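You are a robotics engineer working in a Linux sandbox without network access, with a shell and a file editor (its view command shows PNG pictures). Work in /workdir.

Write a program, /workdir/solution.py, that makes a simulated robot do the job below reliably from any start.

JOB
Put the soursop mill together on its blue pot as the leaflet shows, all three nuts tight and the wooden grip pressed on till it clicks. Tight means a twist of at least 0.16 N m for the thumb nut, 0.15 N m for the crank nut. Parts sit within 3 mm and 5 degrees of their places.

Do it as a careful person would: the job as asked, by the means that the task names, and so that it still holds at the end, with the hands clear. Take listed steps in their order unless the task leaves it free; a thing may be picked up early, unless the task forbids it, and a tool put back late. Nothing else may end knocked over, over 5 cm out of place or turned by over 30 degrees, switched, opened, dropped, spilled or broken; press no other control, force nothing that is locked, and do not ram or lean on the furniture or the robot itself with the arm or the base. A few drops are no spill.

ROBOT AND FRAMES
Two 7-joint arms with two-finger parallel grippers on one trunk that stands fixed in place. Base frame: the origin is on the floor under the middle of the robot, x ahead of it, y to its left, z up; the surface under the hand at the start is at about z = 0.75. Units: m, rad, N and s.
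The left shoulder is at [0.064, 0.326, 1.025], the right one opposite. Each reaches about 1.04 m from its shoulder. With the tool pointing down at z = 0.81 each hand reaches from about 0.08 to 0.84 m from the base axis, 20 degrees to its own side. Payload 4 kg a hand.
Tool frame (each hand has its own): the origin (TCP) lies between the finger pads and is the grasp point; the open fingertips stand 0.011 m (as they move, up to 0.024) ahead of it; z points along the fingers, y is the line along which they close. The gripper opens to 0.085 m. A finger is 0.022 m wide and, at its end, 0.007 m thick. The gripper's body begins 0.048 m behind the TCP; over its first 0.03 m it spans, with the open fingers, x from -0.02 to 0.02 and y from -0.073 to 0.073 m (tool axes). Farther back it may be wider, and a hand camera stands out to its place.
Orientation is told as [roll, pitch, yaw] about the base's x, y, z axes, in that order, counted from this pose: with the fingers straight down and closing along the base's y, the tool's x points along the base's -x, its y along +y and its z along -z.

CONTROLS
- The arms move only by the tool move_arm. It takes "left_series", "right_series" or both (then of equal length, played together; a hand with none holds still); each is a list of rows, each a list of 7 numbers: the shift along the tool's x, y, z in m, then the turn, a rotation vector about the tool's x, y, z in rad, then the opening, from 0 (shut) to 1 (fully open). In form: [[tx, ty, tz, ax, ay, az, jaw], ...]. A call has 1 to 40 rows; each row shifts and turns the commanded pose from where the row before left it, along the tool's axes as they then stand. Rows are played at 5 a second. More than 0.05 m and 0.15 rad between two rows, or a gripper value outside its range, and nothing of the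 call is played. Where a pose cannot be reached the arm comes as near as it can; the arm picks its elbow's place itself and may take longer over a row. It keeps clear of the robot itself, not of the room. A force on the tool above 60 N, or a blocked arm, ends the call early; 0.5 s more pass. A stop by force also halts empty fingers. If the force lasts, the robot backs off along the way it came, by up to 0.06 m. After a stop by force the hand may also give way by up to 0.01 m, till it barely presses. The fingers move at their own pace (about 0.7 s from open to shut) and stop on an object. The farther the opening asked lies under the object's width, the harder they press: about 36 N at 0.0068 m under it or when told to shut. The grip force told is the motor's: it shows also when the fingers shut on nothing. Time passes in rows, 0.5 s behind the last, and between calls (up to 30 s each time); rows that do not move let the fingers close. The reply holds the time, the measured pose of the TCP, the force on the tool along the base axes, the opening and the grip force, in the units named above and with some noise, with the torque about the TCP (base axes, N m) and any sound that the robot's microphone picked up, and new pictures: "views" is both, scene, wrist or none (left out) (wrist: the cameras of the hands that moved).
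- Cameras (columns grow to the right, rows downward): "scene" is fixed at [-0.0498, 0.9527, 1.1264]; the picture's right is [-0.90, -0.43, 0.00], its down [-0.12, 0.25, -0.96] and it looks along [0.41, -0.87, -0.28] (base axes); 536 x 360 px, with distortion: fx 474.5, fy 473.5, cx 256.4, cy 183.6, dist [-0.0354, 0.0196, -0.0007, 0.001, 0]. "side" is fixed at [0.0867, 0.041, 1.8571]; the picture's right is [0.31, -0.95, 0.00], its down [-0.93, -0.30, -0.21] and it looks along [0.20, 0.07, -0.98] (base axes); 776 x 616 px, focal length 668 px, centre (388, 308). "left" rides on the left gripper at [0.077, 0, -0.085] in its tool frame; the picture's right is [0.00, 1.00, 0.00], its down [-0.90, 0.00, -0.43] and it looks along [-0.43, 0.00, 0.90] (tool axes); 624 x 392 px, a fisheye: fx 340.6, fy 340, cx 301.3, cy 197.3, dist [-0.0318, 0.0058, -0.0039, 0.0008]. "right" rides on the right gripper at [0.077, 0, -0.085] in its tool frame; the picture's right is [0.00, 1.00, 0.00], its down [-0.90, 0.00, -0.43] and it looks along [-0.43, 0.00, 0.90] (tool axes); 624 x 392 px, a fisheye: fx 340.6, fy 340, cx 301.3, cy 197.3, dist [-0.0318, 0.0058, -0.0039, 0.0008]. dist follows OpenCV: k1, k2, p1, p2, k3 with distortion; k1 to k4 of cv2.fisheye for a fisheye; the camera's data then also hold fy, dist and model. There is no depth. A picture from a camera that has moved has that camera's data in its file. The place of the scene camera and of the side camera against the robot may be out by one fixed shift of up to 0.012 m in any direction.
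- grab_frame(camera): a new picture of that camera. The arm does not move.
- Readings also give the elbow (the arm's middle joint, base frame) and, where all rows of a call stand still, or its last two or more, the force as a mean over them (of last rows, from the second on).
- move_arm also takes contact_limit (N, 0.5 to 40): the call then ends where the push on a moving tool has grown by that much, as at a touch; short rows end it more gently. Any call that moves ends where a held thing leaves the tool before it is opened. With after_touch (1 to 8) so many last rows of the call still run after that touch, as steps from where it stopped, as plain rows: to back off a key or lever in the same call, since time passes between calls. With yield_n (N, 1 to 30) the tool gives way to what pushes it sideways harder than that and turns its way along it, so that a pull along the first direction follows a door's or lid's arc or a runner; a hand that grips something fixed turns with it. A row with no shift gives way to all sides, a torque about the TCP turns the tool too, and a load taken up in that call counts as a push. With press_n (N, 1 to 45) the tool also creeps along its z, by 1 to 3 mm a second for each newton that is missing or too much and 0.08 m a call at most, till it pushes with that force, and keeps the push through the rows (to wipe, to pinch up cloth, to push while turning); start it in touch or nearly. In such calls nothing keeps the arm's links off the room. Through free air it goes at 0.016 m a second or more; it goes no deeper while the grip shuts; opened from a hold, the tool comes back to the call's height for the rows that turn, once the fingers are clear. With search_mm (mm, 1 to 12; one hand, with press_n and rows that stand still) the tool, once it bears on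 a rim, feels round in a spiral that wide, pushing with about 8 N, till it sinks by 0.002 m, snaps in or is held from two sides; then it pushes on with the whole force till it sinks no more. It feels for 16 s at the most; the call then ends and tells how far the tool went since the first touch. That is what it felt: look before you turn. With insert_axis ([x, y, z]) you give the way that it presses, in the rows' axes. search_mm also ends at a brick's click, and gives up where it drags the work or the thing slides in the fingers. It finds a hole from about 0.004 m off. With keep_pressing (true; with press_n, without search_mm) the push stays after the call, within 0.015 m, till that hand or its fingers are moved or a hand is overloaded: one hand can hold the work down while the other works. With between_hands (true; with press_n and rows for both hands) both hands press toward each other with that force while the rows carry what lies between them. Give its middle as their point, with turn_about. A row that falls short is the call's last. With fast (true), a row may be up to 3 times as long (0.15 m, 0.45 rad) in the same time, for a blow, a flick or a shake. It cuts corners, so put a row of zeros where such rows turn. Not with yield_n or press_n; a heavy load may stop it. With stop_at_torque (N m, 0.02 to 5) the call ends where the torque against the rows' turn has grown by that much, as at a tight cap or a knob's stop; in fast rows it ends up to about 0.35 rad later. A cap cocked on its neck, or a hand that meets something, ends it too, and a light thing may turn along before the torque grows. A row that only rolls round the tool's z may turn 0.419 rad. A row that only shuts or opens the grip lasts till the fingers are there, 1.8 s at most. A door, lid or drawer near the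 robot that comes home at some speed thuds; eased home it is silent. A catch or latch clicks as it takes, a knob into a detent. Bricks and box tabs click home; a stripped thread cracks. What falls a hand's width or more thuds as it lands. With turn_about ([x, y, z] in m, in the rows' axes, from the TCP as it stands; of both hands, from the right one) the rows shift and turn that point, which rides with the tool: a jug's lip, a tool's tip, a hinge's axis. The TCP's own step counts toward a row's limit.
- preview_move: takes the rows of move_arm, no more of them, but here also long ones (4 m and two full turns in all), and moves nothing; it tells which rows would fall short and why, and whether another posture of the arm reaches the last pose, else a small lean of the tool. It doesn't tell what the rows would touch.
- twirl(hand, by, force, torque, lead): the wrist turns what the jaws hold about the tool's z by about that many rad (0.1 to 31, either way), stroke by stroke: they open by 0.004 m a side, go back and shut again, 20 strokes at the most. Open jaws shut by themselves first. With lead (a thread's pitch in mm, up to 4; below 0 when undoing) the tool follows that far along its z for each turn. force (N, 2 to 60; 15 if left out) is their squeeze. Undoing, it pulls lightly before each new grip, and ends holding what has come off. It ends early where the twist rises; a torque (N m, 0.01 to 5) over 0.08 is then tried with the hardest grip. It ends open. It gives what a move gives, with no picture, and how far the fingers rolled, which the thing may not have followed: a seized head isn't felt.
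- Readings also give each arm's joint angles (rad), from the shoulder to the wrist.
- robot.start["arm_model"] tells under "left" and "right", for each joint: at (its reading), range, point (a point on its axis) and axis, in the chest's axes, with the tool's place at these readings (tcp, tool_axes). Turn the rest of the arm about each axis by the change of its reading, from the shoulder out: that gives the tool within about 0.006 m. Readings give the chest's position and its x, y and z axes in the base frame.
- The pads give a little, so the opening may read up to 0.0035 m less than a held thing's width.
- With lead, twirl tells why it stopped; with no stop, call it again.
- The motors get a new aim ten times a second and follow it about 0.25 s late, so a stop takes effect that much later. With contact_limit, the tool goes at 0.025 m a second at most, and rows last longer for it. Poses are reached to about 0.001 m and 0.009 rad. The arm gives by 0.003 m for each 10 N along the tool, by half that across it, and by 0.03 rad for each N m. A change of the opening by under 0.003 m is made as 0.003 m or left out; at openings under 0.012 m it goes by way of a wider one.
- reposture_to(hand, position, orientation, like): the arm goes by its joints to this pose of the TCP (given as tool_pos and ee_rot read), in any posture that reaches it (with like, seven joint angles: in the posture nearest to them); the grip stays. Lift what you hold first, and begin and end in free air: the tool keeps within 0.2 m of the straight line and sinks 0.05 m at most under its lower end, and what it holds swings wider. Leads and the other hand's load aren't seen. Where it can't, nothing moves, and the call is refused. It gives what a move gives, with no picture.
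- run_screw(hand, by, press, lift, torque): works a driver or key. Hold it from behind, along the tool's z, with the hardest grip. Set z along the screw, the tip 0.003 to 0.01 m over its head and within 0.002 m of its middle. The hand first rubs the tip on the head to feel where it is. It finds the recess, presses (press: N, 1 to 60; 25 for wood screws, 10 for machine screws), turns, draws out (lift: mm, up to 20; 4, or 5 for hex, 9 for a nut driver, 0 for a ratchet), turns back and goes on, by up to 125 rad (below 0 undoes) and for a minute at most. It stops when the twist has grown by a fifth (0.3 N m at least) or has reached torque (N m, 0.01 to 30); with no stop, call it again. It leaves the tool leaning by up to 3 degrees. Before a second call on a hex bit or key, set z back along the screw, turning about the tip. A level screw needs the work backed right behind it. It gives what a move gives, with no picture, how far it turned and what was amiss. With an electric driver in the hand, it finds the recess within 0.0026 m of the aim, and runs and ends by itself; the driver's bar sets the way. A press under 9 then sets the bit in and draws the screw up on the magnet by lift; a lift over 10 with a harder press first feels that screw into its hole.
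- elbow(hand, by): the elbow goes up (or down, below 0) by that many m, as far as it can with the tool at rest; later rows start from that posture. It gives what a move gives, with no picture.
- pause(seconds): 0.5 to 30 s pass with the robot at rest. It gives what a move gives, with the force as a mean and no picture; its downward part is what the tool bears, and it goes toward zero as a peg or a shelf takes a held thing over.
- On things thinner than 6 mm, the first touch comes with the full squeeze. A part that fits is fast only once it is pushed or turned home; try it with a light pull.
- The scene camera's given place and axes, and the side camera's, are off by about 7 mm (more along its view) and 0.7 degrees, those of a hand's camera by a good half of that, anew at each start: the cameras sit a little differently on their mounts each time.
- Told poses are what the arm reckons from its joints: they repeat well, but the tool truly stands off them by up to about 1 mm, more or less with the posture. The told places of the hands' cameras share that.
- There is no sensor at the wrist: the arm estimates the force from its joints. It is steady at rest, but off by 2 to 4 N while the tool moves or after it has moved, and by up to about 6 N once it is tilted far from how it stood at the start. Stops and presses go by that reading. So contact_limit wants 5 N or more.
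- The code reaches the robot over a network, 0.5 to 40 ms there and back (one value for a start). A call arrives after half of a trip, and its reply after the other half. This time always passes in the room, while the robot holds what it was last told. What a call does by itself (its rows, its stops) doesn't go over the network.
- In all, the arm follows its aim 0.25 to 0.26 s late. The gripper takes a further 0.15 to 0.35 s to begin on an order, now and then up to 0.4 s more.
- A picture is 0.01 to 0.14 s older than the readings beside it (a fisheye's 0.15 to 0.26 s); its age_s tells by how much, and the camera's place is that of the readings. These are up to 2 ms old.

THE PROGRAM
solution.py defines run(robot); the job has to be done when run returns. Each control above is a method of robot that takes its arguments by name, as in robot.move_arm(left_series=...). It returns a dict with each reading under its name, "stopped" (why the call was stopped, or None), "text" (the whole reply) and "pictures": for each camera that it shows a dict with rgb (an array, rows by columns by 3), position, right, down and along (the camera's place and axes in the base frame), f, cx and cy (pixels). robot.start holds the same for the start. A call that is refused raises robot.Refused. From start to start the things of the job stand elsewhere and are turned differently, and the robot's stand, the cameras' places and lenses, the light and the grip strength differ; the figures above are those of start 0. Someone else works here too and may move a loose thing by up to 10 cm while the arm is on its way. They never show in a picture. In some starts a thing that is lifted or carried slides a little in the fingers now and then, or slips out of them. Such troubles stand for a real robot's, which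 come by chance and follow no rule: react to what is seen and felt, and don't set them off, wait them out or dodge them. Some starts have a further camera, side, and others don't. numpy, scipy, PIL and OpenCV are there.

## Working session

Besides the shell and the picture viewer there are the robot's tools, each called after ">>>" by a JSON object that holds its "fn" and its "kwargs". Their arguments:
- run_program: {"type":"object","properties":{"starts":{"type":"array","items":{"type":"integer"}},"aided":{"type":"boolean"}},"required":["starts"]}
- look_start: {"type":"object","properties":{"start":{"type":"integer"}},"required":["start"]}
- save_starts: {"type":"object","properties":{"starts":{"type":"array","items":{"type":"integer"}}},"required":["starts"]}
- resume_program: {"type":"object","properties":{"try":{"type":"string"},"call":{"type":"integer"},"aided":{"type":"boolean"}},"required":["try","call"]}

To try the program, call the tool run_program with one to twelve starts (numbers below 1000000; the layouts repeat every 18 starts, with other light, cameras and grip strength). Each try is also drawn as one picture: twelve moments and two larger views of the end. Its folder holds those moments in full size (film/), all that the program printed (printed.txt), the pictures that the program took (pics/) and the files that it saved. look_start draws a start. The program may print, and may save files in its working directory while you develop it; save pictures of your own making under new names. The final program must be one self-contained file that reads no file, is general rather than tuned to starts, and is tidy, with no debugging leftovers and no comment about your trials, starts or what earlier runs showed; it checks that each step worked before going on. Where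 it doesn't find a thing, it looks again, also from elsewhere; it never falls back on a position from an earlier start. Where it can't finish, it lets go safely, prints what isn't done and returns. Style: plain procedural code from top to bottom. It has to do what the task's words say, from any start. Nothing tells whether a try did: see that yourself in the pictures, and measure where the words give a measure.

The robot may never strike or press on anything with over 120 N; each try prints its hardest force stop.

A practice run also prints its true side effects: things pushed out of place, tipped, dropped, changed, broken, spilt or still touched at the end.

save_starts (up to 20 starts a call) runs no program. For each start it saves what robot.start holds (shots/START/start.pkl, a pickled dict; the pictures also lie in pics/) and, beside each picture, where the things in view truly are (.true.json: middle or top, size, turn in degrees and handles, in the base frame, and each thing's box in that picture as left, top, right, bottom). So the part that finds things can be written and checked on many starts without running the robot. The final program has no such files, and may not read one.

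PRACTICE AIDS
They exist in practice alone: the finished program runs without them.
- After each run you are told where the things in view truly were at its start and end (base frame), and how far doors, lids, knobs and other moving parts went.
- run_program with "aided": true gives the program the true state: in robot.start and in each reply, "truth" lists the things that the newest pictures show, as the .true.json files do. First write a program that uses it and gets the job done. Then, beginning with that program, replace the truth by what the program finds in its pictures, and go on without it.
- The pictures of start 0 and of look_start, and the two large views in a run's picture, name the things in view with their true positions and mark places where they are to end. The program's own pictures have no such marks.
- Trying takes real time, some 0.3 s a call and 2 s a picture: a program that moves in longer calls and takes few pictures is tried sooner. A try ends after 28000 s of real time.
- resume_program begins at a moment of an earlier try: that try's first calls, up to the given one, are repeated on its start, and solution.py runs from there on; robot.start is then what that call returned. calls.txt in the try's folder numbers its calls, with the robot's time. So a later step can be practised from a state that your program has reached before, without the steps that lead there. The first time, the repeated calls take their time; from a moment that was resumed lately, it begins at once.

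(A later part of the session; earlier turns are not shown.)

View /workdir/tmp/sheet0.png

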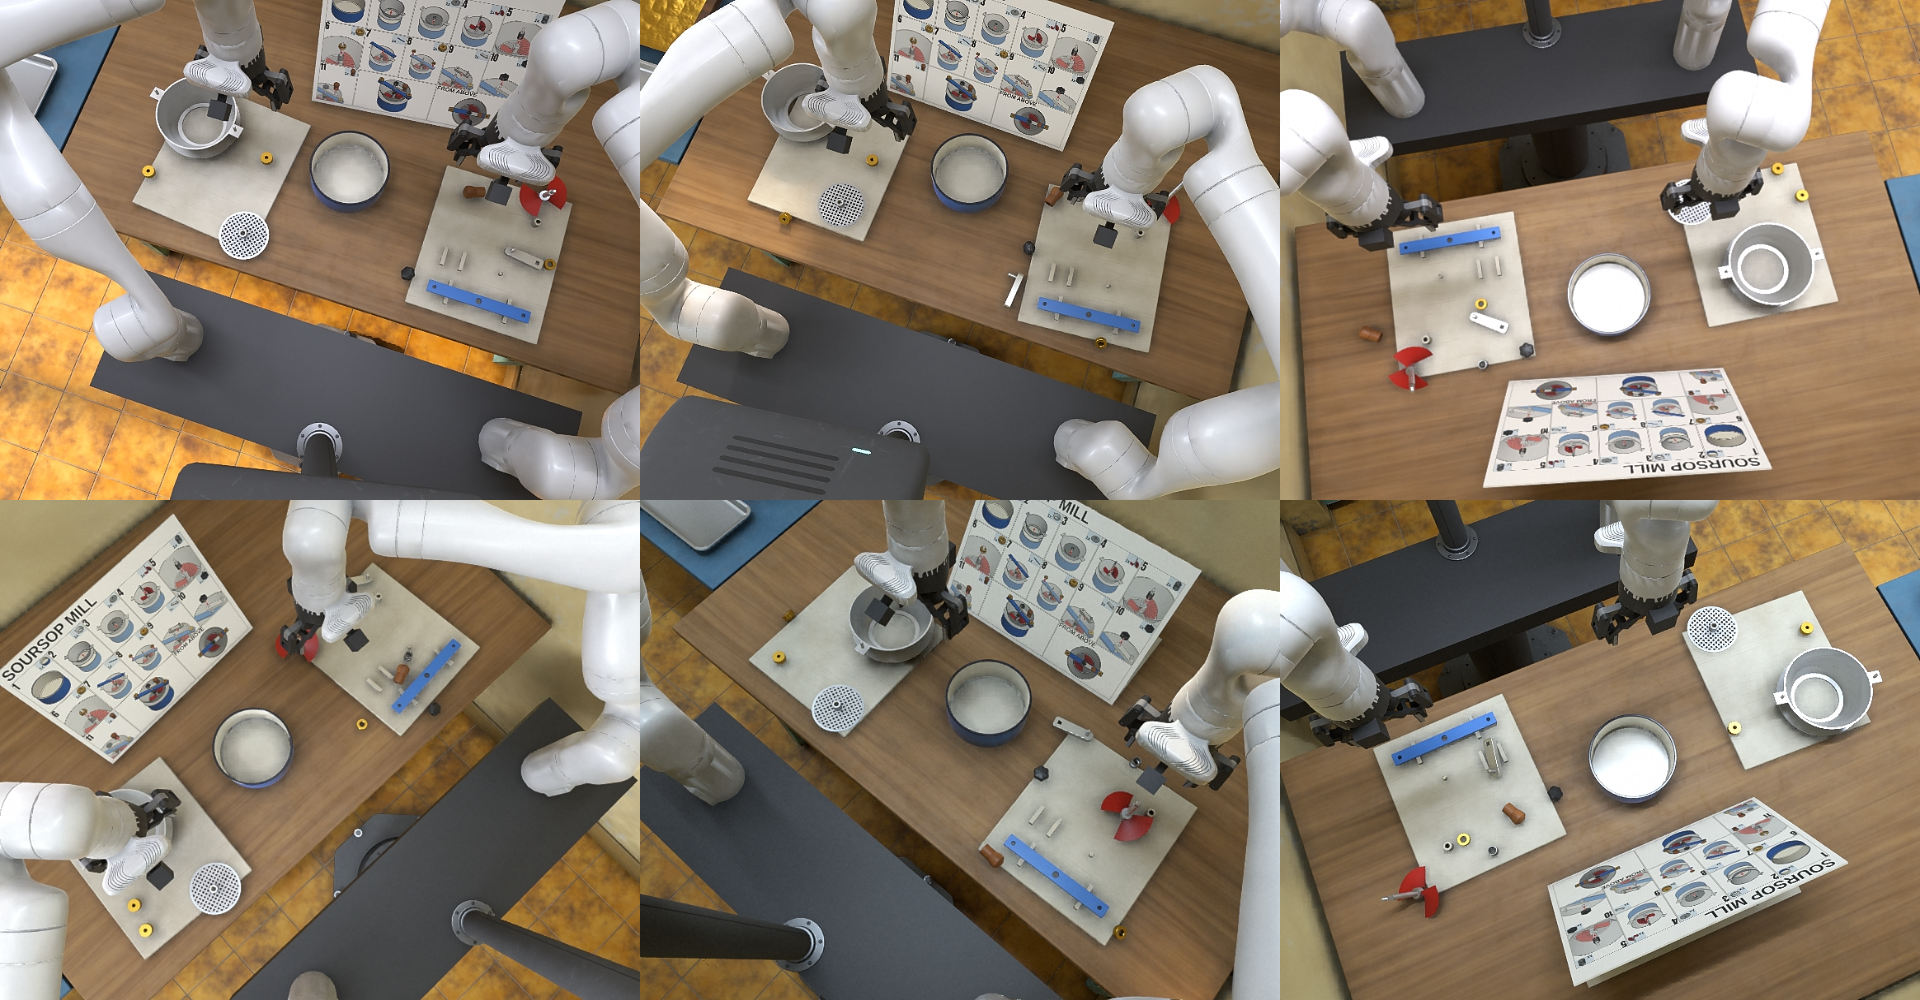

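View /workdir/tmp/sheet1.png

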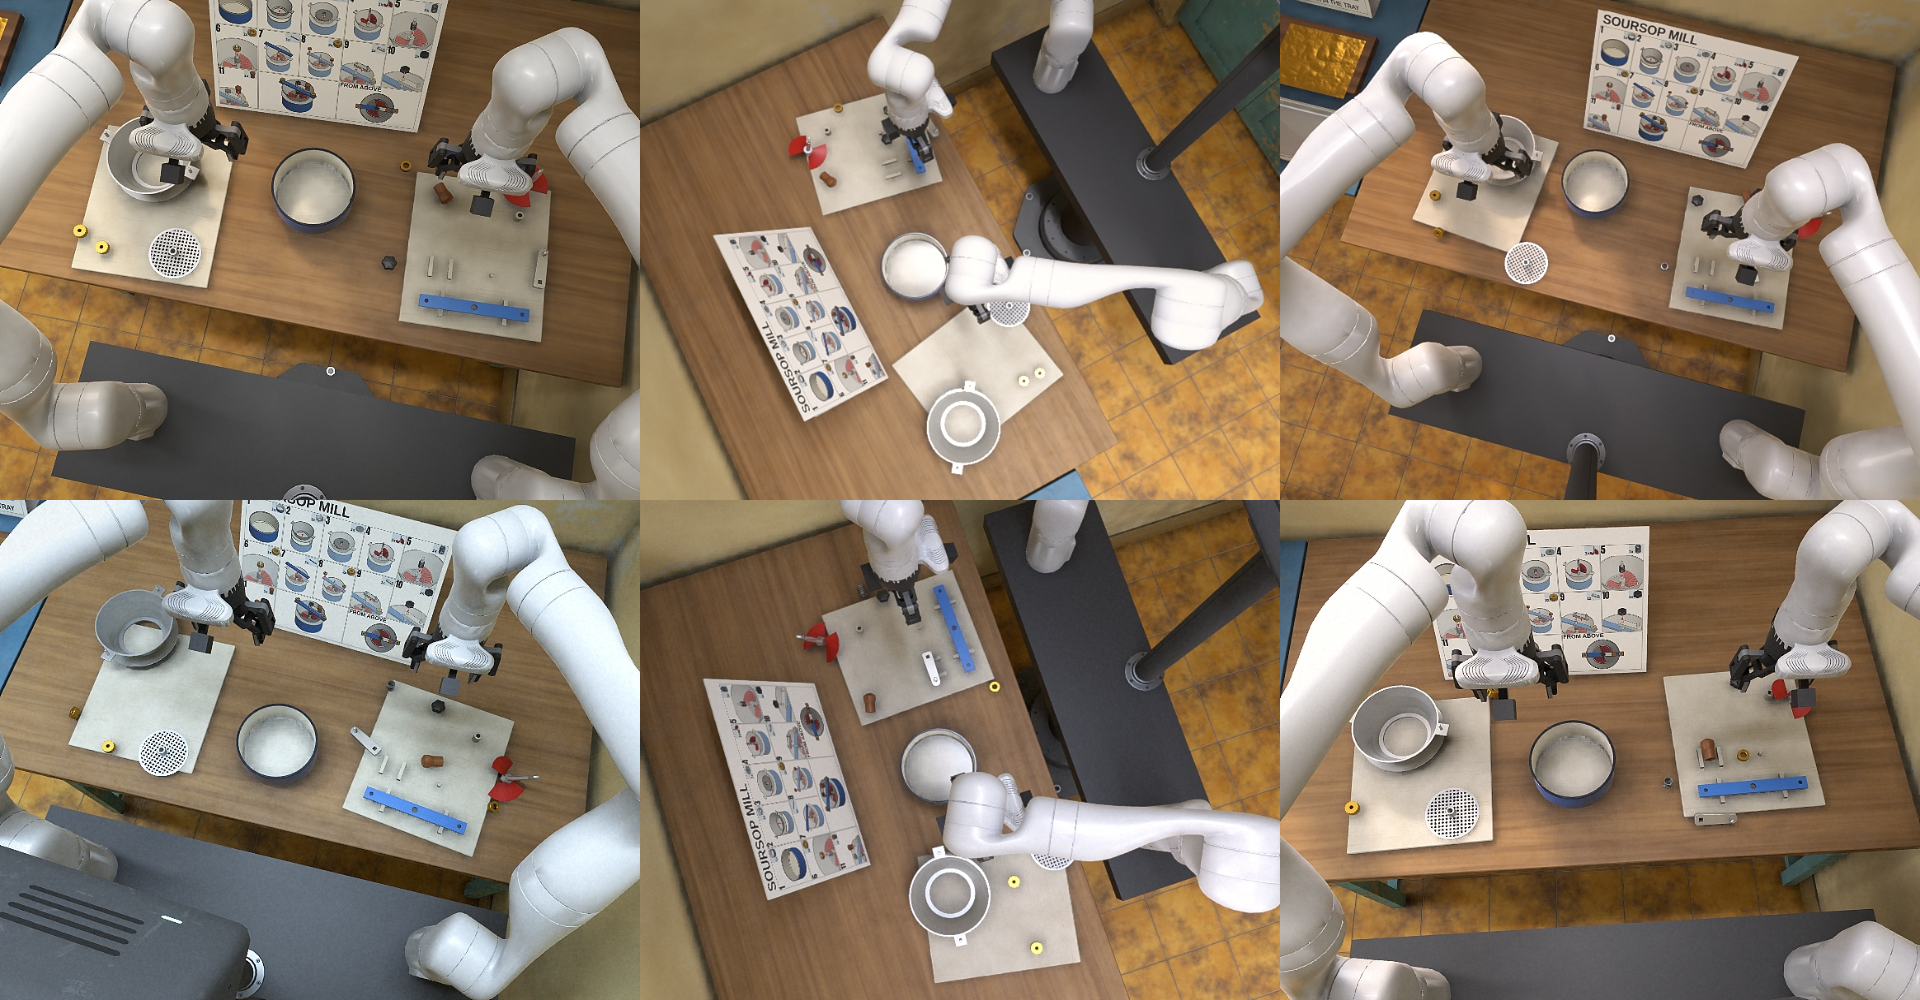

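View /workdir/tmp/sheet2.png

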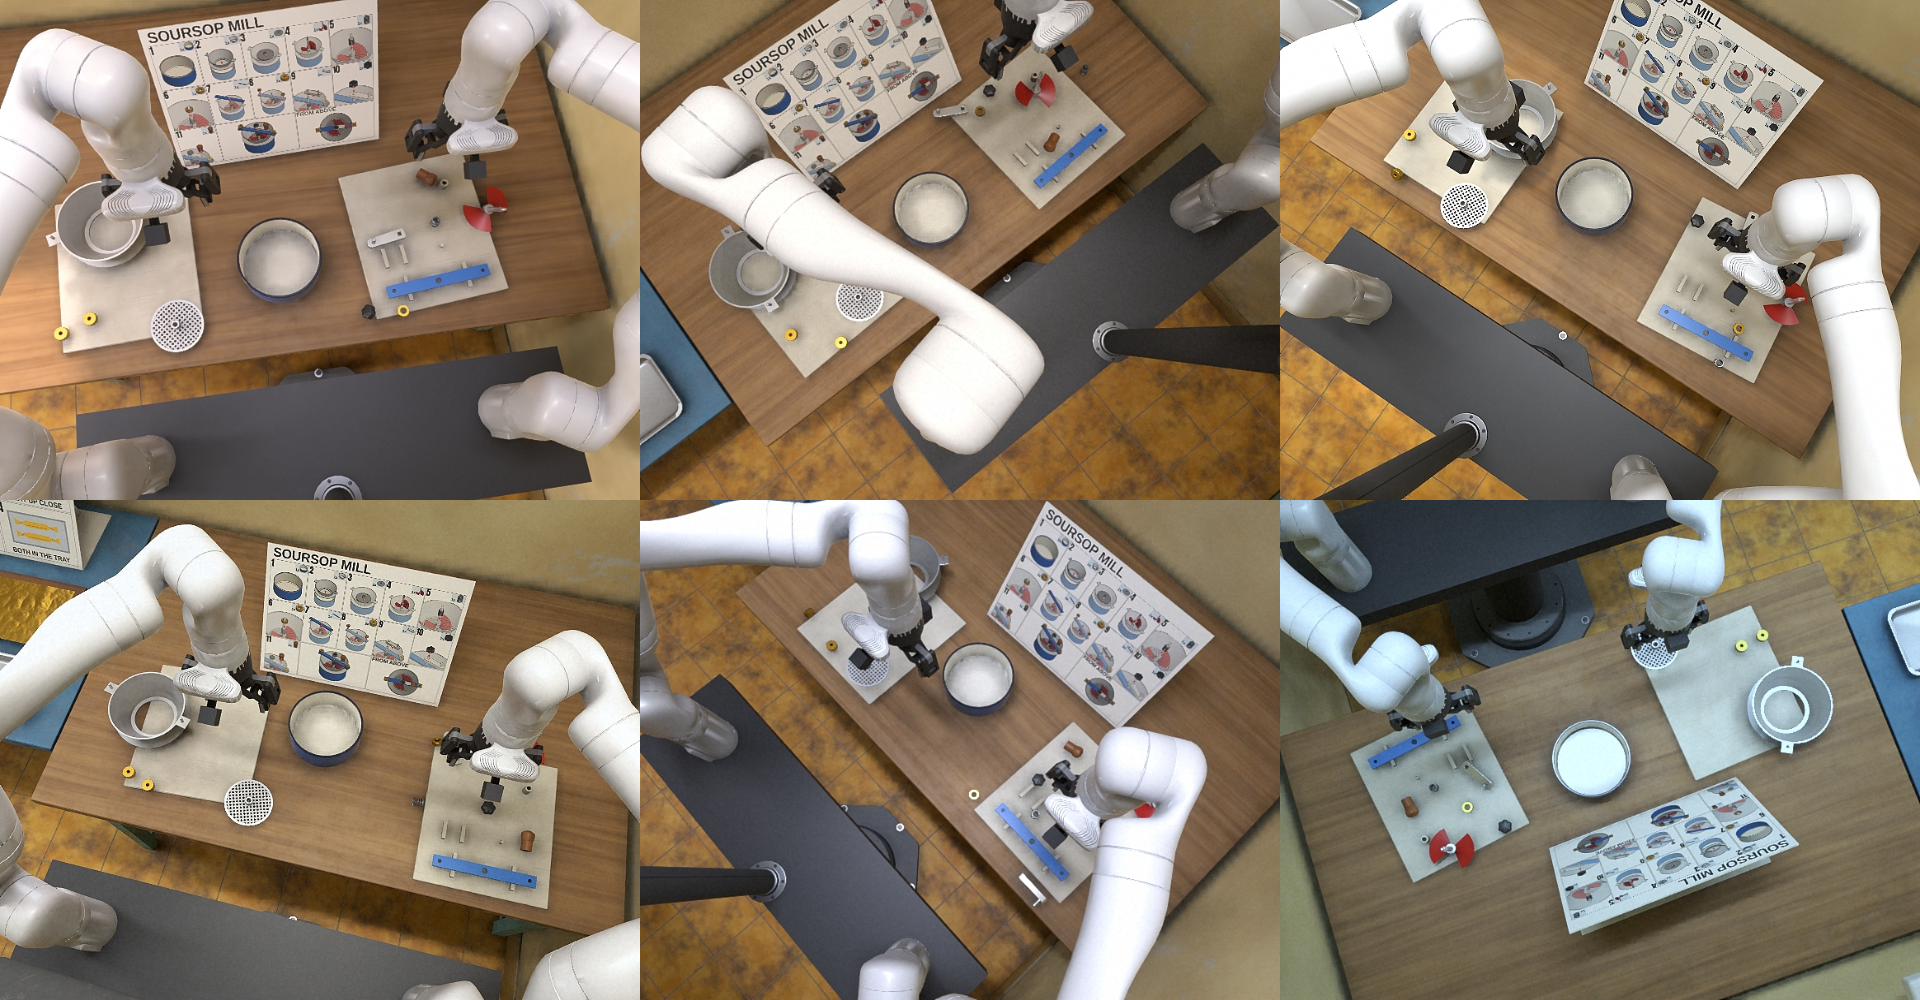

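```bash
cd /workdir; cat > tmp/truth.py <<'E'
import json,glob,sys
def truth(s):
    T={}
    for f in sorted(glob.glob(f'/workdir/shots/{s}/pics/*.true.json')):
        for t in json.load(open(f))['things']:
            T[(t['name'],tuple(t['centre']))]=t
    return list(T.values())
if __name__=='__main__':
    rows={}
    for s in range(18):
        for t in truth(s):
            rows.setdefault(t['name'],[]).append((s,t))
    for n,l in rows.items():
        print(n)
        for s,t in l:
            print('  ',s,t['centre'],t['size'],'yaw',t['yaw'],'tilt',t['tilt'],t['foot_top_z'],{k:v for k,v in t.items() if k not in('name','centre','size','yaw','tilt','foot_top_z','box')} or '')
E
python3 tmp/truth.py
```

```text
enamel catch pot
   0 [0.479, 0.113, 0.785] [0.159, 0.159, 0.07] yaw 172.0 tilt 0 [0.75, 0.82] 
   1 [0.512, 0.049, 0.785] [0.159, 0.159, 0.07] yaw 8.0 tilt 0 [0.75, 0.82] 
   2 [0.589, 0.036, 0.785] [0.159, 0.159, 0.07] yaw 135.0 tilt 0 [0.75, 0.82] 
   3 [0.501, 0.085, 0.785] [0.159, 0.159, 0.07] yaw -171.0 tilt 0 [0.75, 0.82] 
   4 [0.49, 0.031, 0.785] [0.159, 0.159, 0.07] yaw 93.0 tilt 0 [0.75, 0.82] 
   5 [0.539, 0.138, 0.785] [0.159, 0.159, 0.07] yaw -27.0 tilt 0 [0.75, 0.82] 
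   6 [0.529, 0.101, 0.785] [0.159, 0.159, 0.07] yaw -33.0 tilt 0 [0.75, 0.82] 
   7 [0.604, -0.033, 0.785] [0.159, 0.159, 0.07] yaw 157.0 tilt 0 [0.75, 0.82] 
   8 [0.557, 0.14, 0.785] [0.159, 0.159, 0.07] yaw 15.0 tilt 0 [0.75, 0.82] 
   9 [0.379, 0.042, 0.785] [0.159, 0.159, 0.07] yaw 157.0 tilt 0 [0.75, 0.82] 
   10 [0.444, 0.064, 0.785] [0.159, 0.159, 0.07] yaw -85.0 tilt 0 [0.75, 0.82] 
   11 [0.458, 0.059, 0.785] [0.159, 0.159, 0.07] yaw -71.0 tilt 0 [0.75, 0.82] 
   12 [0.397, 0.047, 0.785] [0.159, 0.159, 0.07] yaw 156.0 tilt 0 [0.75, 0.82] 
   13 [0.405, 0.134, 0.785] [0.159, 0.159, 0.07] yaw -16.0 tilt 0 [0.75, 0.82] 
   14 [0.496, 0.053, 0.785] [0.159, 0.159, 0.07] yaw -63.0 tilt 0 [0.75, 0.82] 
   15 [0.567, -0.018, 0.785] [0.159, 0.159, 0.07] yaw -180.0 tilt 0 [0.75, 0.82] 
   16 [0.588, 0.017, 0.785] [0.159, 0.159, 0.07] yaw -126.0 tilt 0 [0.75, 0.82] 
   17 [0.638, 0.035, 0.785] [0.159, 0.159, 0.07] yaw 10.0 tilt 0 [0.75, 0.82] 
mill hopper
   0 [0.494, 0.443, 0.799] [0.206, 0.168, 0.083] yaw -99.0 tilt 0 [0.758, 0.841] 
   1 [0.547, 0.44, 0.799] [0.206, 0.168, 0.083] yaw -109.0 tilt 0 [0.758, 0.841] 
   2 [0.587, 0.354, 0.799] [0.206, 0.168, 0.083] yaw -89.0 tilt 0 [0.758, 0.841] 
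   3 [0.542, 0.379, 0.799] [0.206, 0.168, 0.083] yaw -93.0 tilt 0 [0.758, 0.841] 
   4 [0.506, 0.289, 0.799] [0.206, 0.168, 0.083] yaw 6.0 tilt 0 [0.758, 0.841] 
   5 [0.563, 0.524, 0.799] [0.206, 0.168, 0.083] yaw 80.0 tilt 0 [0.758, 0.841] 
   6 [0.531, 0.421, 0.799] [0.206, 0.168, 0.083] yaw 77.0 tilt 0 [0.758, 0.841] 
   7 [0.674, 0.348, 0.799] [0.206, 0.168, 0.083] yaw 53.0 tilt 0 [0.758, 0.841] 
   8 [0.581, 0.379, 0.799] [0.206, 0.168, 0.083] yaw 90.0 tilt 0 [0.758, 0.841] 
   9 [0.569, 0.404, 0.799] [0.206, 0.168, 0.083] yaw -16.0 tilt 0 [0.758, 0.841] 
   10 [0.506, 0.327, 0.799] [0.206, 0.168, 0.083] yaw -95.0 tilt 0 [0.758, 0.841] 
   11 [0.55, 0.39, 0.799] [0.206, 0.168, 0.083] yaw -102.0 tilt 0 [0.758, 0.841] 
   12 [0.516, 0.377, 0.799] [0.206, 0.168, 0.083] yaw -73.0 tilt 0 [0.758, 0.841] 
   13 [0.531, 0.505, 0.799] [0.206, 0.168, 0.083] yaw 175.0 tilt 0 [0.758, 0.841] 
   14 [0.551, 0.284, 0.799] [0.206, 0.168, 0.083] yaw 165.0 tilt 0 [0.758, 0.841] 
   15 [0.516, 0.365, 0.799] [0.206, 0.168, 0.083] yaw -103.0 tilt 0 [0.758, 0.841] 
   16 [0.654, 0.338, 0.799] [0.206, 0.168, 0.083] yaw -36.0 tilt 0 [0.758, 0.841] 
   17 [0.665, 0.459, 0.799] [0.206, 0.168, 0.083] yaw -27.0 tilt 0 [0.758, 0.841] 
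sieve disc
   0 [0.292, 0.277, 0.768] [0.102, 0.102, 0.02] yaw 52.0 tilt 0 [0.758, 0.778] 
   1 [0.365, 0.286, 0.768] [0.102, 0.102, 0.02] yaw -91.0 tilt 0 [0.758, 0.778] 
   2 [0.418, 0.242, 0.768] [0.102, 0.102, 0.02] yaw 107.0 tilt 0 [0.758, 0.778] 
   3 [0.345, 0.332, 0.768] [0.102, 0.102, 0.02] yaw -159.0 tilt 0 [0.758, 0.778] 
   4 [0.307, 0.255, 0.768] [0.102, 0.102, 0.02] yaw -22.0 tilt 0 [0.758, 0.778] 
   5 [0.348, 0.403, 0.768] [0.102, 0.102, 0.02] yaw 23.0 tilt 0 [0.758, 0.778] 
   6 [0.36, 0.342, 0.768] [0.102, 0.102, 0.02] yaw -88.0 tilt 0 [0.758, 0.778] 
   7 [0.448, 0.152, 0.768] [0.102, 0.102, 0.02] yaw -160.0 tilt 0 [0.758, 0.778] 
   8 [0.332, 0.252, 0.765] [0.102, 0.102, 0.02] yaw 135.0 tilt 5 [0.748, 0.781] 
   9 [0.319, 0.271, 0.768] [0.102, 0.102, 0.02] yaw -16.0 tilt 0 [0.758, 0.778] 
   10 [0.266, 0.304, 0.768] [0.102, 0.102, 0.02] yaw 92.0 tilt 0 [0.758, 0.778] 
   11 [0.383, 0.291, 0.768] [0.102, 0.102, 0.02] yaw -88.0 tilt 0 [0.758, 0.778] 
   12 [0.302, 0.259, 0.768] [0.102, 0.102, 0.02] yaw 43.0 tilt 0 [0.758, 0.778] 
   13 [0.353, 0.37, 0.768] [0.102, 0.102, 0.02] yaw -87.0 tilt 0 [0.758, 0.778] 
   14 [0.335, 0.28, 0.768] [0.102, 0.102, 0.02] yaw 154.0 tilt 0 [0.758, 0.778] 
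   15 [0.373, 0.101, 0.767] [0.102, 0.102, 0.02] yaw 110.0 tilt 9 [0.748, 0.787] 
   16 [0.43, 0.227, 0.768] [0.102, 0.102, 0.02] yaw -90.0 tilt 0 [0.758, 0.778] 
   17 [0.443, 0.245, 0.768] [0.102, 0.102, 0.02] yaw 130.0 tilt 0 [0.758, 0.778] 
red paddle rotor
   0 [0.551, -0.277, 0.808] [0.093, 0.089, 0.103] yaw -111.0 tilt 15 [0.747, 0.869] 
   1 [0.606, -0.364, 0.802] [0.093, 0.089, 0.103] yaw -133.0 tilt 32 [0.728, 0.876] 
   2 [0.68, -0.358, 0.804] [0.093, 0.089, 0.103] yaw 107.0 tilt 36 [0.732, 0.876] 
   3 [0.617, -0.138, 0.809] [0.093, 0.089, 0.103] yaw 171.0 tilt 0 [0.758, 0.861] 
   4 [0.481, -0.295, 0.809] [0.093, 0.089, 0.103] yaw 12.0 tilt 0 [0.758, 0.861] 
   5 [0.61, -0.327, 0.801] [0.093, 0.089, 0.103] yaw 159.0 tilt 29 [0.729, 0.873] 
   6 [0.627, -0.307, 0.809] [0.093, 0.089, 0.103] yaw 85.0 tilt 0 [0.758, 0.861] 
   7 [0.697, -0.42, 0.808] [0.093, 0.089, 0.103] yaw 69.0 tilt 15 [0.747, 0.869] 
   8 [0.608, -0.38, 0.8] [0.093, 0.089, 0.103] yaw -3.0 tilt 18 [0.736, 0.863] 
   9 [0.418, -0.432, 0.801] [0.093, 0.089, 0.103] yaw -28.0 tilt 28 [0.73, 0.873] 
   10 [0.615, -0.285, 0.801] [0.093, 0.089, 0.103] yaw 75.0 tilt 26 [0.731, 0.871] 
   11 [0.59, -0.398, 0.808] [0.093, 0.089, 0.103] yaw 4.0 tilt 15 [0.747, 0.869] 
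   12 [0.44, -0.382, 0.805] [0.093, 0.089, 0.103] yaw -107.0 tilt 21 [0.736, 0.874] 
   13 [0.489, -0.228, 0.809] [0.093, 0.089, 0.103] yaw 5.0 tilt 0 [0.758, 0.861] 
   14 [0.528, -0.403, 0.809] [0.093, 0.089, 0.103] yaw 127.0 tilt 0 [0.758, 0.861] 
   15 [0.634, -0.455, 0.8] [0.093, 0.089, 0.103] yaw 82.0 tilt 15 [0.739, 0.861] 
   16 [0.672, -0.454, 0.809] [0.093, 0.089, 0.103] yaw -62.0 tilt 0 [0.758, 0.861] 
   17 [0.72, -0.296, 0.809] [0.093, 0.089, 0.103] yaw -174.0 tilt 0 [0.758, 0.861] 
coil spring
   0 [0.558, -0.181, 0.769] [0.018, 0.017, 0.022] yaw 8.0 tilt 0 [0.758, 0.78] 
   1 [0.546, -0.188, 0.769] [0.018, 0.017, 0.022] yaw 45.0 tilt 0 [0.758, 0.78] 
   2 [0.678, -0.229, 0.769] [0.018, 0.017, 0.022] yaw 125.0 tilt 0 [0.758, 0.78] 
   3 [0.435, -0.295, 0.769] [0.018, 0.017, 0.022] yaw 66.0 tilt 0 [0.758, 0.78] 
   4 [0.578, -0.252, 0.769] [0.018, 0.017, 0.022] yaw -89.0 tilt 0 [0.758, 0.78] 
   5 [0.594, -0.162, 0.769] [0.018, 0.017, 0.022] yaw -53.0 tilt 0 [0.758, 0.78] 
   6 [0.649, -0.227, 0.758] [0.018, 0.017, 0.022] yaw 91.0 tilt 90 [0.746, 0.77] 
   7 [0.483, -0.432, 0.769] [0.018, 0.017, 0.022] yaw -4.0 tilt 0 [0.758, 0.78] 
   8 [0.407, -0.069, 0.761] [0.018, 0.017, 0.022] yaw -178.0 tilt 0 [0.75, 0.772] 
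   9 [0.574, -0.152, 0.769] [0.018, 0.017, 0.022] yaw 140.0 tilt 0 [0.758, 0.78] 
   10 [0.482, -0.372, 0.758] [0.018, 0.017, 0.022] yaw -178.0 tilt 90 [0.747, 0.769] 
   11 [0.419, -0.12, 0.761] [0.018, 0.017, 0.022] yaw 46.0 tilt 0 [0.75, 0.772] 
   12 [0.441, -0.271, 0.769] [0.018, 0.017, 0.022] yaw 135.0 tilt 0 [0.758, 0.78] 
   13 [0.465, -0.356, 0.761] [0.018, 0.017, 0.022] yaw 50.0 tilt 0 [0.75, 0.772] 
   14 [0.344, -0.347, 0.769] [0.018, 0.017, 0.022] yaw -169.0 tilt 0 [0.758, 0.78] 
   15 [0.459, -0.246, 0.758] [0.018, 0.017, 0.022] yaw -180.0 tilt 90 [0.75, 0.767] 
   16 [0.466, -0.292, 0.769] [0.018, 0.017, 0.022] yaw -62.0 tilt 0 [0.758, 0.78] 
   17 [0.586, -0.294, 0.769] [0.018, 0.017, 0.022] yaw 3.0 tilt 0 [0.758, 0.78] 
brass bush
   0 [0.425, -0.328, 0.763] [0.023, 0.022, 0.009] yaw -13.0 tilt 0 [0.758, 0.767] 
   1 [0.262, -0.316, 0.761] [0.023, 0.022, 0.009] yaw 104.0 tilt 44 [0.749, 0.774] 
   2 [0.557, -0.218, 0.763] [0.023, 0.022, 0.009] yaw -63.0 tilt 0 [0.758, 0.767] 
   3 [0.393, -0.119, 0.755] [0.023, 0.022, 0.009] yaw -50.0 tilt 0 [0.75, 0.759] 
   4 [0.309, -0.404, 0.76] [0.023, 0.022, 0.009] yaw -16.0 tilt 31 [0.749, 0.771] 
   5 [0.552, -0.205, 0.763] [0.023, 0.022, 0.009] yaw -79.0 tilt 0 [0.758, 0.767] 
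   6 [0.63, -0.069, 0.755] [0.023, 0.022, 0.009] yaw 4.0 tilt 0 [0.75, 0.759] 
   7 [0.589, -0.496, 0.763] [0.023, 0.022, 0.009] yaw 125.0 tilt 0 [0.758, 0.767] 
   8 [0.486, -0.319, 0.763] [0.023, 0.022, 0.009] yaw -109.0 tilt 0 [0.758, 0.767] 
   9 [0.362, -0.403, 0.759] [0.023, 0.022, 0.009] yaw 180.0 tilt 25 [0.749, 0.768] 
   10 [0.272, -0.069, 0.755] [0.023, 0.022, 0.009] yaw 5.0 tilt 0 [0.75, 0.759] 
   11 [0.467, -0.272, 0.763] [0.023, 0.022, 0.009] yaw -137.0 tilt 0 [0.758, 0.767] 
   12 [0.27, -0.175, 0.763] [0.023, 0.022, 0.009] yaw -67.0 tilt 0 [0.758, 0.767] 
   13 [0.532, -0.101, 0.763] [0.023, 0.022, 0.009] yaw -175.0 tilt 0 [0.758, 0.767] 
   14 [0.428, -0.347, 0.763] [0.023, 0.022, 0.009] yaw -79.0 tilt 0 [0.758, 0.767] 
   15 [0.607, -0.262, 0.76] [0.023, 0.022, 0.009] yaw 142.0 tilt 35 [0.748, 0.773] 
   16 [0.401, -0.168, 0.755] [0.023, 0.022, 0.009] yaw -118.0 tilt 0 [0.75, 0.759] 
   17 [0.647, -0.241, 0.763] [0.023, 0.022, 0.009] yaw -169.0 tilt 0 [0.758, 0.767] 
bridge bar
   0 [0.306, -0.209, 0.771] [0.206, 0.024, 0.006] yaw -90.0 tilt 0 [0.768, 0.774] 
   1 [0.307, -0.275, 0.771] [0.206, 0.024, 0.006] yaw -85.0 tilt 0 [0.768, 0.774] 
   2 [0.415, -0.262, 0.771] [0.206, 0.024, 0.006] yaw -90.0 tilt 0 [0.768, 0.774] 
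   3 [0.376, -0.291, 0.771] [0.206, 0.024, 0.006] yaw -84.0 tilt 0 [0.768, 0.774] 
   4 [0.314, -0.263, 0.771] [0.206, 0.024, 0.006] yaw -88.0 tilt 0 [0.768, 0.774] 
   5 [0.357, -0.17, 0.771] [0.206, 0.024, 0.006] yaw -88.0 tilt 0 [0.768, 0.774] 
   6 [0.363, -0.24, 0.771] [0.206, 0.024, 0.006] yaw -87.0 tilt 0 [0.768, 0.774] 
   7 [0.461, -0.344, 0.771] [0.206, 0.024, 0.006] yaw -101.0 tilt 0 [0.768, 0.774] 
   8 [0.367, -0.235, 0.771] [0.206, 0.024, 0.006] yaw -86.0 tilt 0 [0.768, 0.774] 
   9 [0.315, -0.251, 0.771] [0.206, 0.024, 0.006] yaw -98.0 tilt 0 [0.768, 0.774] 
   10 [0.315, -0.221, 0.771] [0.206, 0.024, 0.006] yaw -88.0 tilt 0 [0.768, 0.774] 
   11 [0.398, -0.278, 0.771] [0.206, 0.024, 0.006] yaw -88.0 tilt 0 [0.768, 0.774] 
   12 [0.319, -0.253, 0.771] [0.206, 0.024, 0.006] yaw -85.0 tilt 0 [0.768, 0.774] 
   13 [0.321, -0.191, 0.771] [0.206, 0.024, 0.006] yaw -87.0 tilt 0 [0.768, 0.774] 
   14 [0.382, -0.293, 0.771] [0.206, 0.024, 0.006] yaw -85.0 tilt 0 [0.768, 0.774] 
   15 [0.342, -0.397, 0.771] [0.206, 0.024, 0.006] yaw -89.0 tilt 0 [0.768, 0.774] 
   16 [0.419, -0.328, 0.771] [0.206, 0.024, 0.006] yaw -91.0 tilt 0 [0.768, 0.774] 
   17 [0.48, -0.304, 0.771] [0.206, 0.024, 0.006] yaw -81.0 tilt 0 [0.768, 0.774] 
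crank arm
   0 [0.422, -0.274, 0.773] [0.078, 0.021, 0.03] yaw 82.0 tilt 0 [0.758, 0.788] 
   1 [0.308, -0.109, 0.76] [0.078, 0.021, 0.03] yaw -5.0 tilt 90 [0.749, 0.771] 
   2 [0.597, -0.207, 0.773] [0.078, 0.021, 0.03] yaw -121.0 tilt 0 [0.758, 0.788] 
   3 [0.641, -0.334, 0.773] [0.078, 0.021, 0.03] yaw -119.0 tilt 0 [0.758, 0.788] 
   4 [0.56, -0.123, 0.773] [0.078, 0.021, 0.03] yaw -77.0 tilt 0 [0.758, 0.788] 
   5 [0.428, -0.103, 0.776] [0.078, 0.021, 0.03] yaw -8.0 tilt 30 [0.758, 0.795] 
   6 [0.466, -0.357, 0.773] [0.078, 0.021, 0.03] yaw 0.0 tilt 0 [0.758, 0.788] 
   7 [0.403, -0.352, 0.77] [0.078, 0.021, 0.03] yaw 96.0 tilt 17 [0.75, 0.791] 
   8 [0.46, -0.279, 0.768] [0.078, 0.021, 0.03] yaw 23.0 tilt 90 [0.757, 0.779] 
   9 [0.439, -0.125, 0.772] [0.078, 0.021, 0.03] yaw 56.0 tilt 10 [0.75, 0.794] 
   10 [0.391, -0.147, 0.783] [0.078, 0.021, 0.03] yaw 90.0 tilt 0 [0.768, 0.798] 
   11 [0.338, -0.201, 0.768] [0.078, 0.021, 0.03] yaw -91.0 tilt 36 [0.75, 0.787] 
   12 [0.42, -0.168, 0.773] [0.078, 0.021, 0.03] yaw 101.0 tilt 0 [0.758, 0.788] 
   13 [0.572, -0.046, 0.773] [0.078, 0.021, 0.03] yaw 63.0 tilt 0 [0.758, 0.788] 
   14 [0.622, -0.254, 0.773] [0.078, 0.021, 0.03] yaw -172.0 tilt 0 [0.758, 0.788] 
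   15 [0.598, -0.296, 0.773] [0.078, 0.021, 0.03] yaw 29.0 tilt 0 [0.758, 0.788] 
   16 [0.343, -0.398, 0.76] [0.078, 0.021, 0.03] yaw -90.0 tilt 90 [0.749, 0.771] 
   17 [0.591, -0.203, 0.776] [0.078, 0.021, 0.03] yaw 31.0 tilt 25 [0.758, 0.794] 
thumb nut
   0 [0.463, 0.287, 0.766] [0.026, 0.025, 0.016] yaw -164.0 tilt 0 [0.758, 0.774] 
   0 [0.358, 0.509, 0.766] [0.026, 0.025, 0.016] yaw 67.0 tilt 0 [0.758, 0.774] 
   1 [0.48, 0.258, 0.766] [0.026, 0.025, 0.016] yaw -156.0 tilt 0 [0.758, 0.774] 
   1 [0.299, 0.385, 0.761] [0.026, 0.025, 0.016] yaw 153.0 tilt 46 [0.744, 0.778] 
   2 [0.382, 0.436, 0.766] [0.026, 0.025, 0.016] yaw 30.0 tilt 0 [0.758, 0.774] 
   2 [0.449, 0.471, 0.766] [0.026, 0.025, 0.016] yaw -119.0 tilt 0 [0.758, 0.774] 
   3 [0.427, 0.468, 0.766] [0.026, 0.025, 0.016] yaw 4.0 tilt 0 [0.758, 0.774] 
   3 [0.375, 0.481, 0.766] [0.026, 0.025, 0.016] yaw 59.0 tilt 0 [0.758, 0.774] 
   4 [0.394, 0.482, 0.761] [0.026, 0.025, 0.016] yaw -18.0 tilt 49 [0.743, 0.78] 
   4 [0.31, 0.42, 0.766] [0.026, 0.025, 0.016] yaw 168.0 tilt 0 [0.758, 0.774] 
   5 [0.424, 0.573, 0.766] [0.026, 0.025, 0.016] yaw 2.0 tilt 0 [0.758, 0.774] 
   5 [0.556, 0.346, 0.766] [0.026, 0.025, 0.016] yaw -111.0 tilt 0 [0.758, 0.774] 
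   6 [0.366, 0.532, 0.766] [0.026, 0.025, 0.016] yaw -167.0 tilt 0 [0.758, 0.774] 
   6 [0.342, 0.48, 0.766] [0.026, 0.025, 0.016] yaw 71.0 tilt 0 [0.758, 0.774] 
   7 [0.46, 0.327, 0.766] [0.026, 0.025, 0.016] yaw -80.0 tilt 0 [0.758, 0.774] 
   7 [0.502, 0.326, 0.766] [0.026, 0.025, 0.016] yaw -13.0 tilt 0 [0.758, 0.774] 
   8 [0.353, 0.477, 0.762] [0.026, 0.025, 0.016] yaw 96.0 tilt 47 [0.745, 0.778] 
   8 [0.438, 0.513, 0.766] [0.026, 0.025, 0.016] yaw 21.0 tilt 0 [0.758, 0.774] 
   9 [0.302, 0.381, 0.766] [0.026, 0.025, 0.016] yaw 62.0 tilt 0 [0.758, 0.774] 
   9 [0.36, 0.48, 0.761] [0.026, 0.025, 0.016] yaw 31.0 tilt 44 [0.743, 0.779] 
   10 [0.371, 0.492, 0.766] [0.026, 0.025, 0.016] yaw -21.0 tilt 0 [0.758, 0.774] 
   10 [0.372, 0.347, 0.766] [0.026, 0.025, 0.016] yaw -168.0 tilt 0 [0.758, 0.774] 
   11 [0.401, 0.477, 0.766] [0.026, 0.025, 0.016] yaw 169.0 tilt 0 [0.758, 0.774] 
   11 [0.64, 0.22, 0.761] [0.026, 0.025, 0.016] yaw -111.0 tilt 45 [0.743, 0.779] 
   12 [0.316, 0.475, 0.766] [0.026, 0.025, 0.016] yaw 16.0 tilt 0 [0.758, 0.774] 
   12 [0.337, 0.421, 0.766] [0.026, 0.025, 0.016] yaw -145.0 tilt 0 [0.758, 0.774] 
   13 [0.299, 0.456, 0.766] [0.026, 0.025, 0.016] yaw 77.0 tilt 0 [0.758, 0.774] 
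   13 [0.376, 0.529, 0.766] [0.026, 0.025, 0.016] yaw -162.0 tilt 0 [0.758, 0.774] 
   14 [0.4, 0.471, 0.766] [0.026, 0.025, 0.016] yaw -63.0 tilt 0 [0.758, 0.774] 
   14 [0.314, 0.442, 0.761] [0.026, 0.025, 0.016] yaw -116.0 tilt 48 [0.743, 0.78] 
   15 [0.375, 0.368, 0.766] [0.026, 0.025, 0.016] yaw -144.0 tilt 0 [0.758, 0.774] 
   15 [0.356, 0.318, 0.766] [0.026, 0.025, 0.016] yaw 79.0 tilt 0 [0.758, 0.774] 
   16 [0.419, 0.431, 0.761] [0.026, 0.025, 0.016] yaw 33.0 tilt 45 [0.743, 0.779] 
   16 [0.402, 0.322, 0.766] [0.026, 0.025, 0.016] yaw 57.0 tilt 0 [0.758, 0.774] 
   17 [0.497, 0.47, 0.766] [0.026, 0.025, 0.016] yaw 45.0 tilt 0 [0.758, 0.774] 
   17 [0.504, 0.419, 0.766] [0.026, 0.025, 0.016] yaw 69.0 tilt 0 [0.758, 0.774] 
crank nut
   0 [0.318, -0.064, 0.762] [0.03, 0.029, 0.018] yaw -164.0 tilt 42 [0.741, 0.782] 
   1 [0.403, -0.122, 0.764] [0.03, 0.029, 0.018] yaw 154.0 tilt 63 [0.743, 0.785] 
   2 [0.665, -0.142, 0.767] [0.03, 0.029, 0.018] yaw -121.0 tilt 0 [0.758, 0.776] 
   3 [0.313, -0.253, 0.762] [0.03, 0.029, 0.018] yaw -96.0 tilt 42 [0.741, 0.782] 
   4 [0.449, -0.131, 0.767] [0.03, 0.029, 0.018] yaw 39.0 tilt 0 [0.758, 0.776] 
   5 [0.538, -0.019, 0.762] [0.03, 0.029, 0.018] yaw -177.0 tilt 42 [0.746, 0.778] 
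   6 [0.422, -0.07, 0.759] [0.03, 0.029, 0.018] yaw -83.0 tilt 0 [0.75, 0.768] 
   7 [0.517, -0.363, 0.767] [0.03, 0.029, 0.018] yaw -11.0 tilt 0 [0.758, 0.776] 
   8 [0.587, -0.109, 0.767] [0.03, 0.029, 0.018] yaw 179.0 tilt 0 [0.758, 0.776] 
   9 [0.549, -0.259, 0.767] [0.03, 0.029, 0.018] yaw -41.0 tilt 0 [0.758, 0.776] 
   10 [0.44, -0.342, 0.767] [0.03, 0.029, 0.018] yaw -8.0 tilt 0 [0.758, 0.776] 
   11 [0.63, -0.283, 0.767] [0.03, 0.029, 0.018] yaw 107.0 tilt 0 [0.758, 0.776] 
   12 [0.277, -0.11, 0.762] [0.03, 0.029, 0.018] yaw 56.0 tilt 42 [0.743, 0.781] 
   13 [0.557, -0.148, 0.767] [0.03, 0.029, 0.018] yaw -178.0 tilt 0 [0.758, 0.776] 
   14 [0.577, -0.156, 0.767] [0.03, 0.029, 0.018] yaw 167.0 tilt 0 [0.758, 0.776] 
   15 [0.478, -0.389, 0.767] [0.03, 0.029, 0.018] yaw 98.0 tilt 0 [0.758, 0.776] 
   16 [0.527, -0.242, 0.767] [0.03, 0.029, 0.018] yaw -110.0 tilt 0 [0.758, 0.776] 
   17 [0.711, -0.179, 0.767] [0.03, 0.029, 0.018] yaw -19.0 tilt 0 [0.758, 0.776] 
wooden crank grip
   0 [0.524, -0.142, 0.771] [0.027, 0.027, 0.042] yaw -150.0 tilt 85 [0.751, 0.791] 
   1 [0.529, -0.136, 0.771] [0.027, 0.027, 0.042] yaw -119.0 tilt 85 [0.751, 0.791] 
   2 [0.578, -0.442, 0.763] [0.027, 0.027, 0.042] yaw 146.0 tilt 85 [0.742, 0.784] 
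   3 [0.415, -0.255, 0.771] [0.027, 0.027, 0.042] yaw 115.0 tilt 85 [0.755, 0.786] 
   4 [0.27, -0.159, 0.771] [0.027, 0.027, 0.042] yaw 86.0 tilt 85 [0.755, 0.786] 
   5 [0.546, -0.102, 0.771] [0.027, 0.027, 0.042] yaw -73.0 tilt 85 [0.751, 0.791] 
   6 [0.579, -0.15, 0.771] [0.027, 0.027, 0.042] yaw 37.0 tilt 85 [0.755, 0.786] 
   7 [0.693, -0.333, 0.771] [0.027, 0.027, 0.042] yaw -129.0 tilt 85 [0.753, 0.788] 
   8 [0.619, -0.229, 0.771] [0.027, 0.027, 0.042] yaw 36.0 tilt 84 [0.755, 0.787] 
   9 [0.424, -0.266, 0.771] [0.027, 0.027, 0.042] yaw -156.0 tilt 85 [0.751, 0.791] 
   10 [0.542, -0.119, 0.771] [0.027, 0.027, 0.042] yaw 77.0 tilt 85 [0.755, 0.786] 
   11 [0.481, -0.204, 0.771] [0.027, 0.027, 0.042] yaw -115.0 tilt 85 [0.753, 0.788] 
   12 [0.539, -0.274, 0.771] [0.027, 0.027, 0.042] yaw 128.0 tilt 85 [0.751, 0.791] 
   13 [0.371, -0.177, 0.771] [0.027, 0.027, 0.042] yaw -66.0 tilt 85 [0.755, 0.786] 
   14 [0.628, -0.335, 0.771] [0.027, 0.027, 0.042] yaw 153.0 tilt 85 [0.755, 0.786] 
   15 [0.426, -0.475, 0.771] [0.027, 0.027, 0.042] yaw -61.0 tilt 85 [0.753, 0.788] 
   16 [0.633, -0.246, 0.771] [0.027, 0.027, 0.042] yaw 100.0 tilt 85 [0.755, 0.786] 
   17 [0.61, -0.353, 0.771] [0.027, 0.027, 0.042] yaw -171.0 tilt 85 [0.755, 0.786] 
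soursop mill parts board
   0 [0.428, 0.373, 0.754] [0.27, 0.31, 0.008] yaw -96.0 tilt 0 [0.75, 0.758] 
   0 [0.416, -0.21, 0.764] [0.27, 0.31, 0.029] yaw -90.0 tilt 0 [0.75, 0.779] 
   1 [0.416, -0.265, 0.764] [0.27, 0.31, 0.029] yaw -85.0 tilt 0 [0.75, 0.779] 
   1 [0.462, 0.344, 0.754] [0.27, 0.31, 0.008] yaw -91.0 tilt 0 [0.75, 0.758] 
   2 [0.527, 0.353, 0.754] [0.27, 0.31, 0.008] yaw -89.0 tilt 0 [0.75, 0.758] 
   2 [0.525, -0.262, 0.764] [0.27, 0.31, 0.029] yaw -90.0 tilt 0 [0.75, 0.779] 
   3 [0.486, -0.281, 0.764] [0.27, 0.31, 0.029] yaw -84.0 tilt 0 [0.75, 0.779] 
   3 [0.482, 0.381, 0.754] [0.27, 0.31, 0.008] yaw -93.0 tilt 0 [0.75, 0.758] 
   4 [0.424, -0.259, 0.764] [0.27, 0.31, 0.029] yaw -88.0 tilt 0 [0.75, 0.779] 
   4 [0.424, 0.339, 0.754] [0.27, 0.31, 0.008] yaw -90.0 tilt 0 [0.75, 0.758] 
   5 [0.467, -0.166, 0.764] [0.27, 0.31, 0.029] yaw -88.0 tilt 0 [0.75, 0.779] 
   5 [0.489, 0.472, 0.754] [0.27, 0.31, 0.008] yaw -92.0 tilt 0 [0.75, 0.758] 
   6 [0.473, -0.235, 0.764] [0.27, 0.31, 0.029] yaw -87.0 tilt 0 [0.75, 0.779] 
   6 [0.453, 0.406, 0.754] [0.27, 0.31, 0.008] yaw -88.0 tilt 0 [0.75, 0.758] 
   7 [0.57, -0.364, 0.764] [0.27, 0.31, 0.029] yaw -101.0 tilt 0 [0.75, 0.779] 
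   7 [0.586, 0.253, 0.754] [0.27, 0.31, 0.008] yaw -80.0 tilt 0 [0.75, 0.758] 
   8 [0.476, -0.228, 0.764] [0.27, 0.31, 0.029] yaw -86.0 tilt 0 [0.75, 0.779] 
   8 [0.51, 0.407, 0.754] [0.27, 0.31, 0.008] yaw -95.0 tilt 0 [0.75, 0.758] 
   9 [0.424, -0.266, 0.764] [0.27, 0.31, 0.029] yaw -98.0 tilt 0 [0.75, 0.779] 
   9 [0.444, 0.335, 0.754] [0.27, 0.31, 0.008] yaw -90.0 tilt 0 [0.75, 0.758] 
   10 [0.425, -0.217, 0.764] [0.27, 0.31, 0.029] yaw -88.0 tilt 0 [0.75, 0.779] 
   10 [0.42, 0.392, 0.754] [0.27, 0.31, 0.008] yaw -100.0 tilt 0 [0.75, 0.758] 
   11 [0.508, -0.274, 0.764] [0.27, 0.31, 0.029] yaw -88.0 tilt 0 [0.75, 0.779] 
   11 [0.475, 0.354, 0.754] [0.27, 0.31, 0.008] yaw -88.0 tilt 0 [0.75, 0.758] 
   12 [0.428, -0.242, 0.764] [0.27, 0.31, 0.029] yaw -85.0 tilt 0 [0.75, 0.779] 
   12 [0.439, 0.35, 0.754] [0.27, 0.31, 0.008] yaw -88.0 tilt 0 [0.75, 0.758] 
   13 [0.431, -0.185, 0.764] [0.27, 0.31, 0.029] yaw -87.0 tilt 0 [0.75, 0.779] 
   13 [0.446, 0.434, 0.754] [0.27, 0.31, 0.008] yaw -87.0 tilt 0 [0.75, 0.758] 
   14 [0.492, -0.284, 0.764] [0.27, 0.31, 0.029] yaw -85.0 tilt 0 [0.75, 0.779] 
   14 [0.478, 0.357, 0.754] [0.27, 0.31, 0.008] yaw -90.0 tilt 0 [0.75, 0.758] 
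   15 [0.452, -0.396, 0.764] [0.27, 0.31, 0.029] yaw -89.0 tilt 0 [0.75, 0.779] 
   15 [0.509, 0.251, 0.754] [0.27, 0.31, 0.008] yaw -86.0 tilt 0 [0.75, 0.758] 
   16 [0.529, -0.33, 0.764] [0.27, 0.31, 0.029] yaw -91.0 tilt 0 [0.75, 0.779] 
   16 [0.525, 0.287, 0.754] [0.27, 0.31, 0.008] yaw -90.0 tilt 0 [0.75, 0.758] 
   17 [0.588, -0.287, 0.764] [0.27, 0.31, 0.029] yaw -81.0 tilt 0 [0.75, 0.779] 
   17 [0.584, 0.352, 0.754] [0.27, 0.31, 0.008] yaw -86.0 tilt 0 [0.75, 0.758] 
soursop mill leaflet
   0 [0.742, 0.043, 0.883] [0.42, 0.193, 0.265] yaw -84.0 tilt 0 [0.75, 1.015] 
   1 [0.745, 0.083, 0.883] [0.42, 0.193, 0.265] yaw -92.0 tilt 0 [0.75, 1.015] 
   2 [0.838, 0.011, 0.883] [0.42, 0.193, 0.265] yaw -97.0 tilt 0 [0.75, 1.015] 
   3 [0.797, 0.12, 0.883] [0.42, 0.193, 0.265] yaw -86.0 tilt 0 [0.75, 1.015] 
   4 [0.744, 0.065, 0.883] [0.42, 0.193, 0.265] yaw -88.0 tilt 0 [0.75, 1.015] 
   5 [0.787, 0.114, 0.883] [0.42, 0.193, 0.265] yaw -90.0 tilt 0 [0.75, 1.015] 
   6 [0.793, 0.135, 0.883] [0.42, 0.193, 0.265] yaw -87.0 tilt 0 [0.75, 1.015] 
   7 [0.88, -0.037, 0.883] [0.42, 0.193, 0.265] yaw -89.0 tilt 0 [0.75, 1.015] 
   9 [0.751, 0.006, 0.883] [0.42, 0.193, 0.265] yaw -95.0 tilt 0 [0.75, 1.015] 
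   10 [0.743, 0.007, 0.883] [0.42, 0.193, 0.265] yaw -90.0 tilt 0 [0.75, 1.015] 
   11 [0.773, 0.107, 0.883] [0.42, 0.193, 0.265] yaw -91.0 tilt 0 [0.75, 1.015] 
   12 [0.736, 0.021, 0.883] [0.42, 0.193, 0.265] yaw -88.0 tilt 0 [0.75, 1.015] 
   13 [0.72, 0.091, 0.883] [0.42, 0.193, 0.265] yaw -90.0 tilt 0 [0.75, 1.015] 
   14 [0.801, 0.012, 0.883] [0.42, 0.193, 0.265] yaw -94.0 tilt 0 [0.75, 1.015] 
   17 [0.872, 0.106, 0.883] [0.42, 0.193, 0.265] yaw -88.0 tilt 0 [0.75, 1.015] 
```

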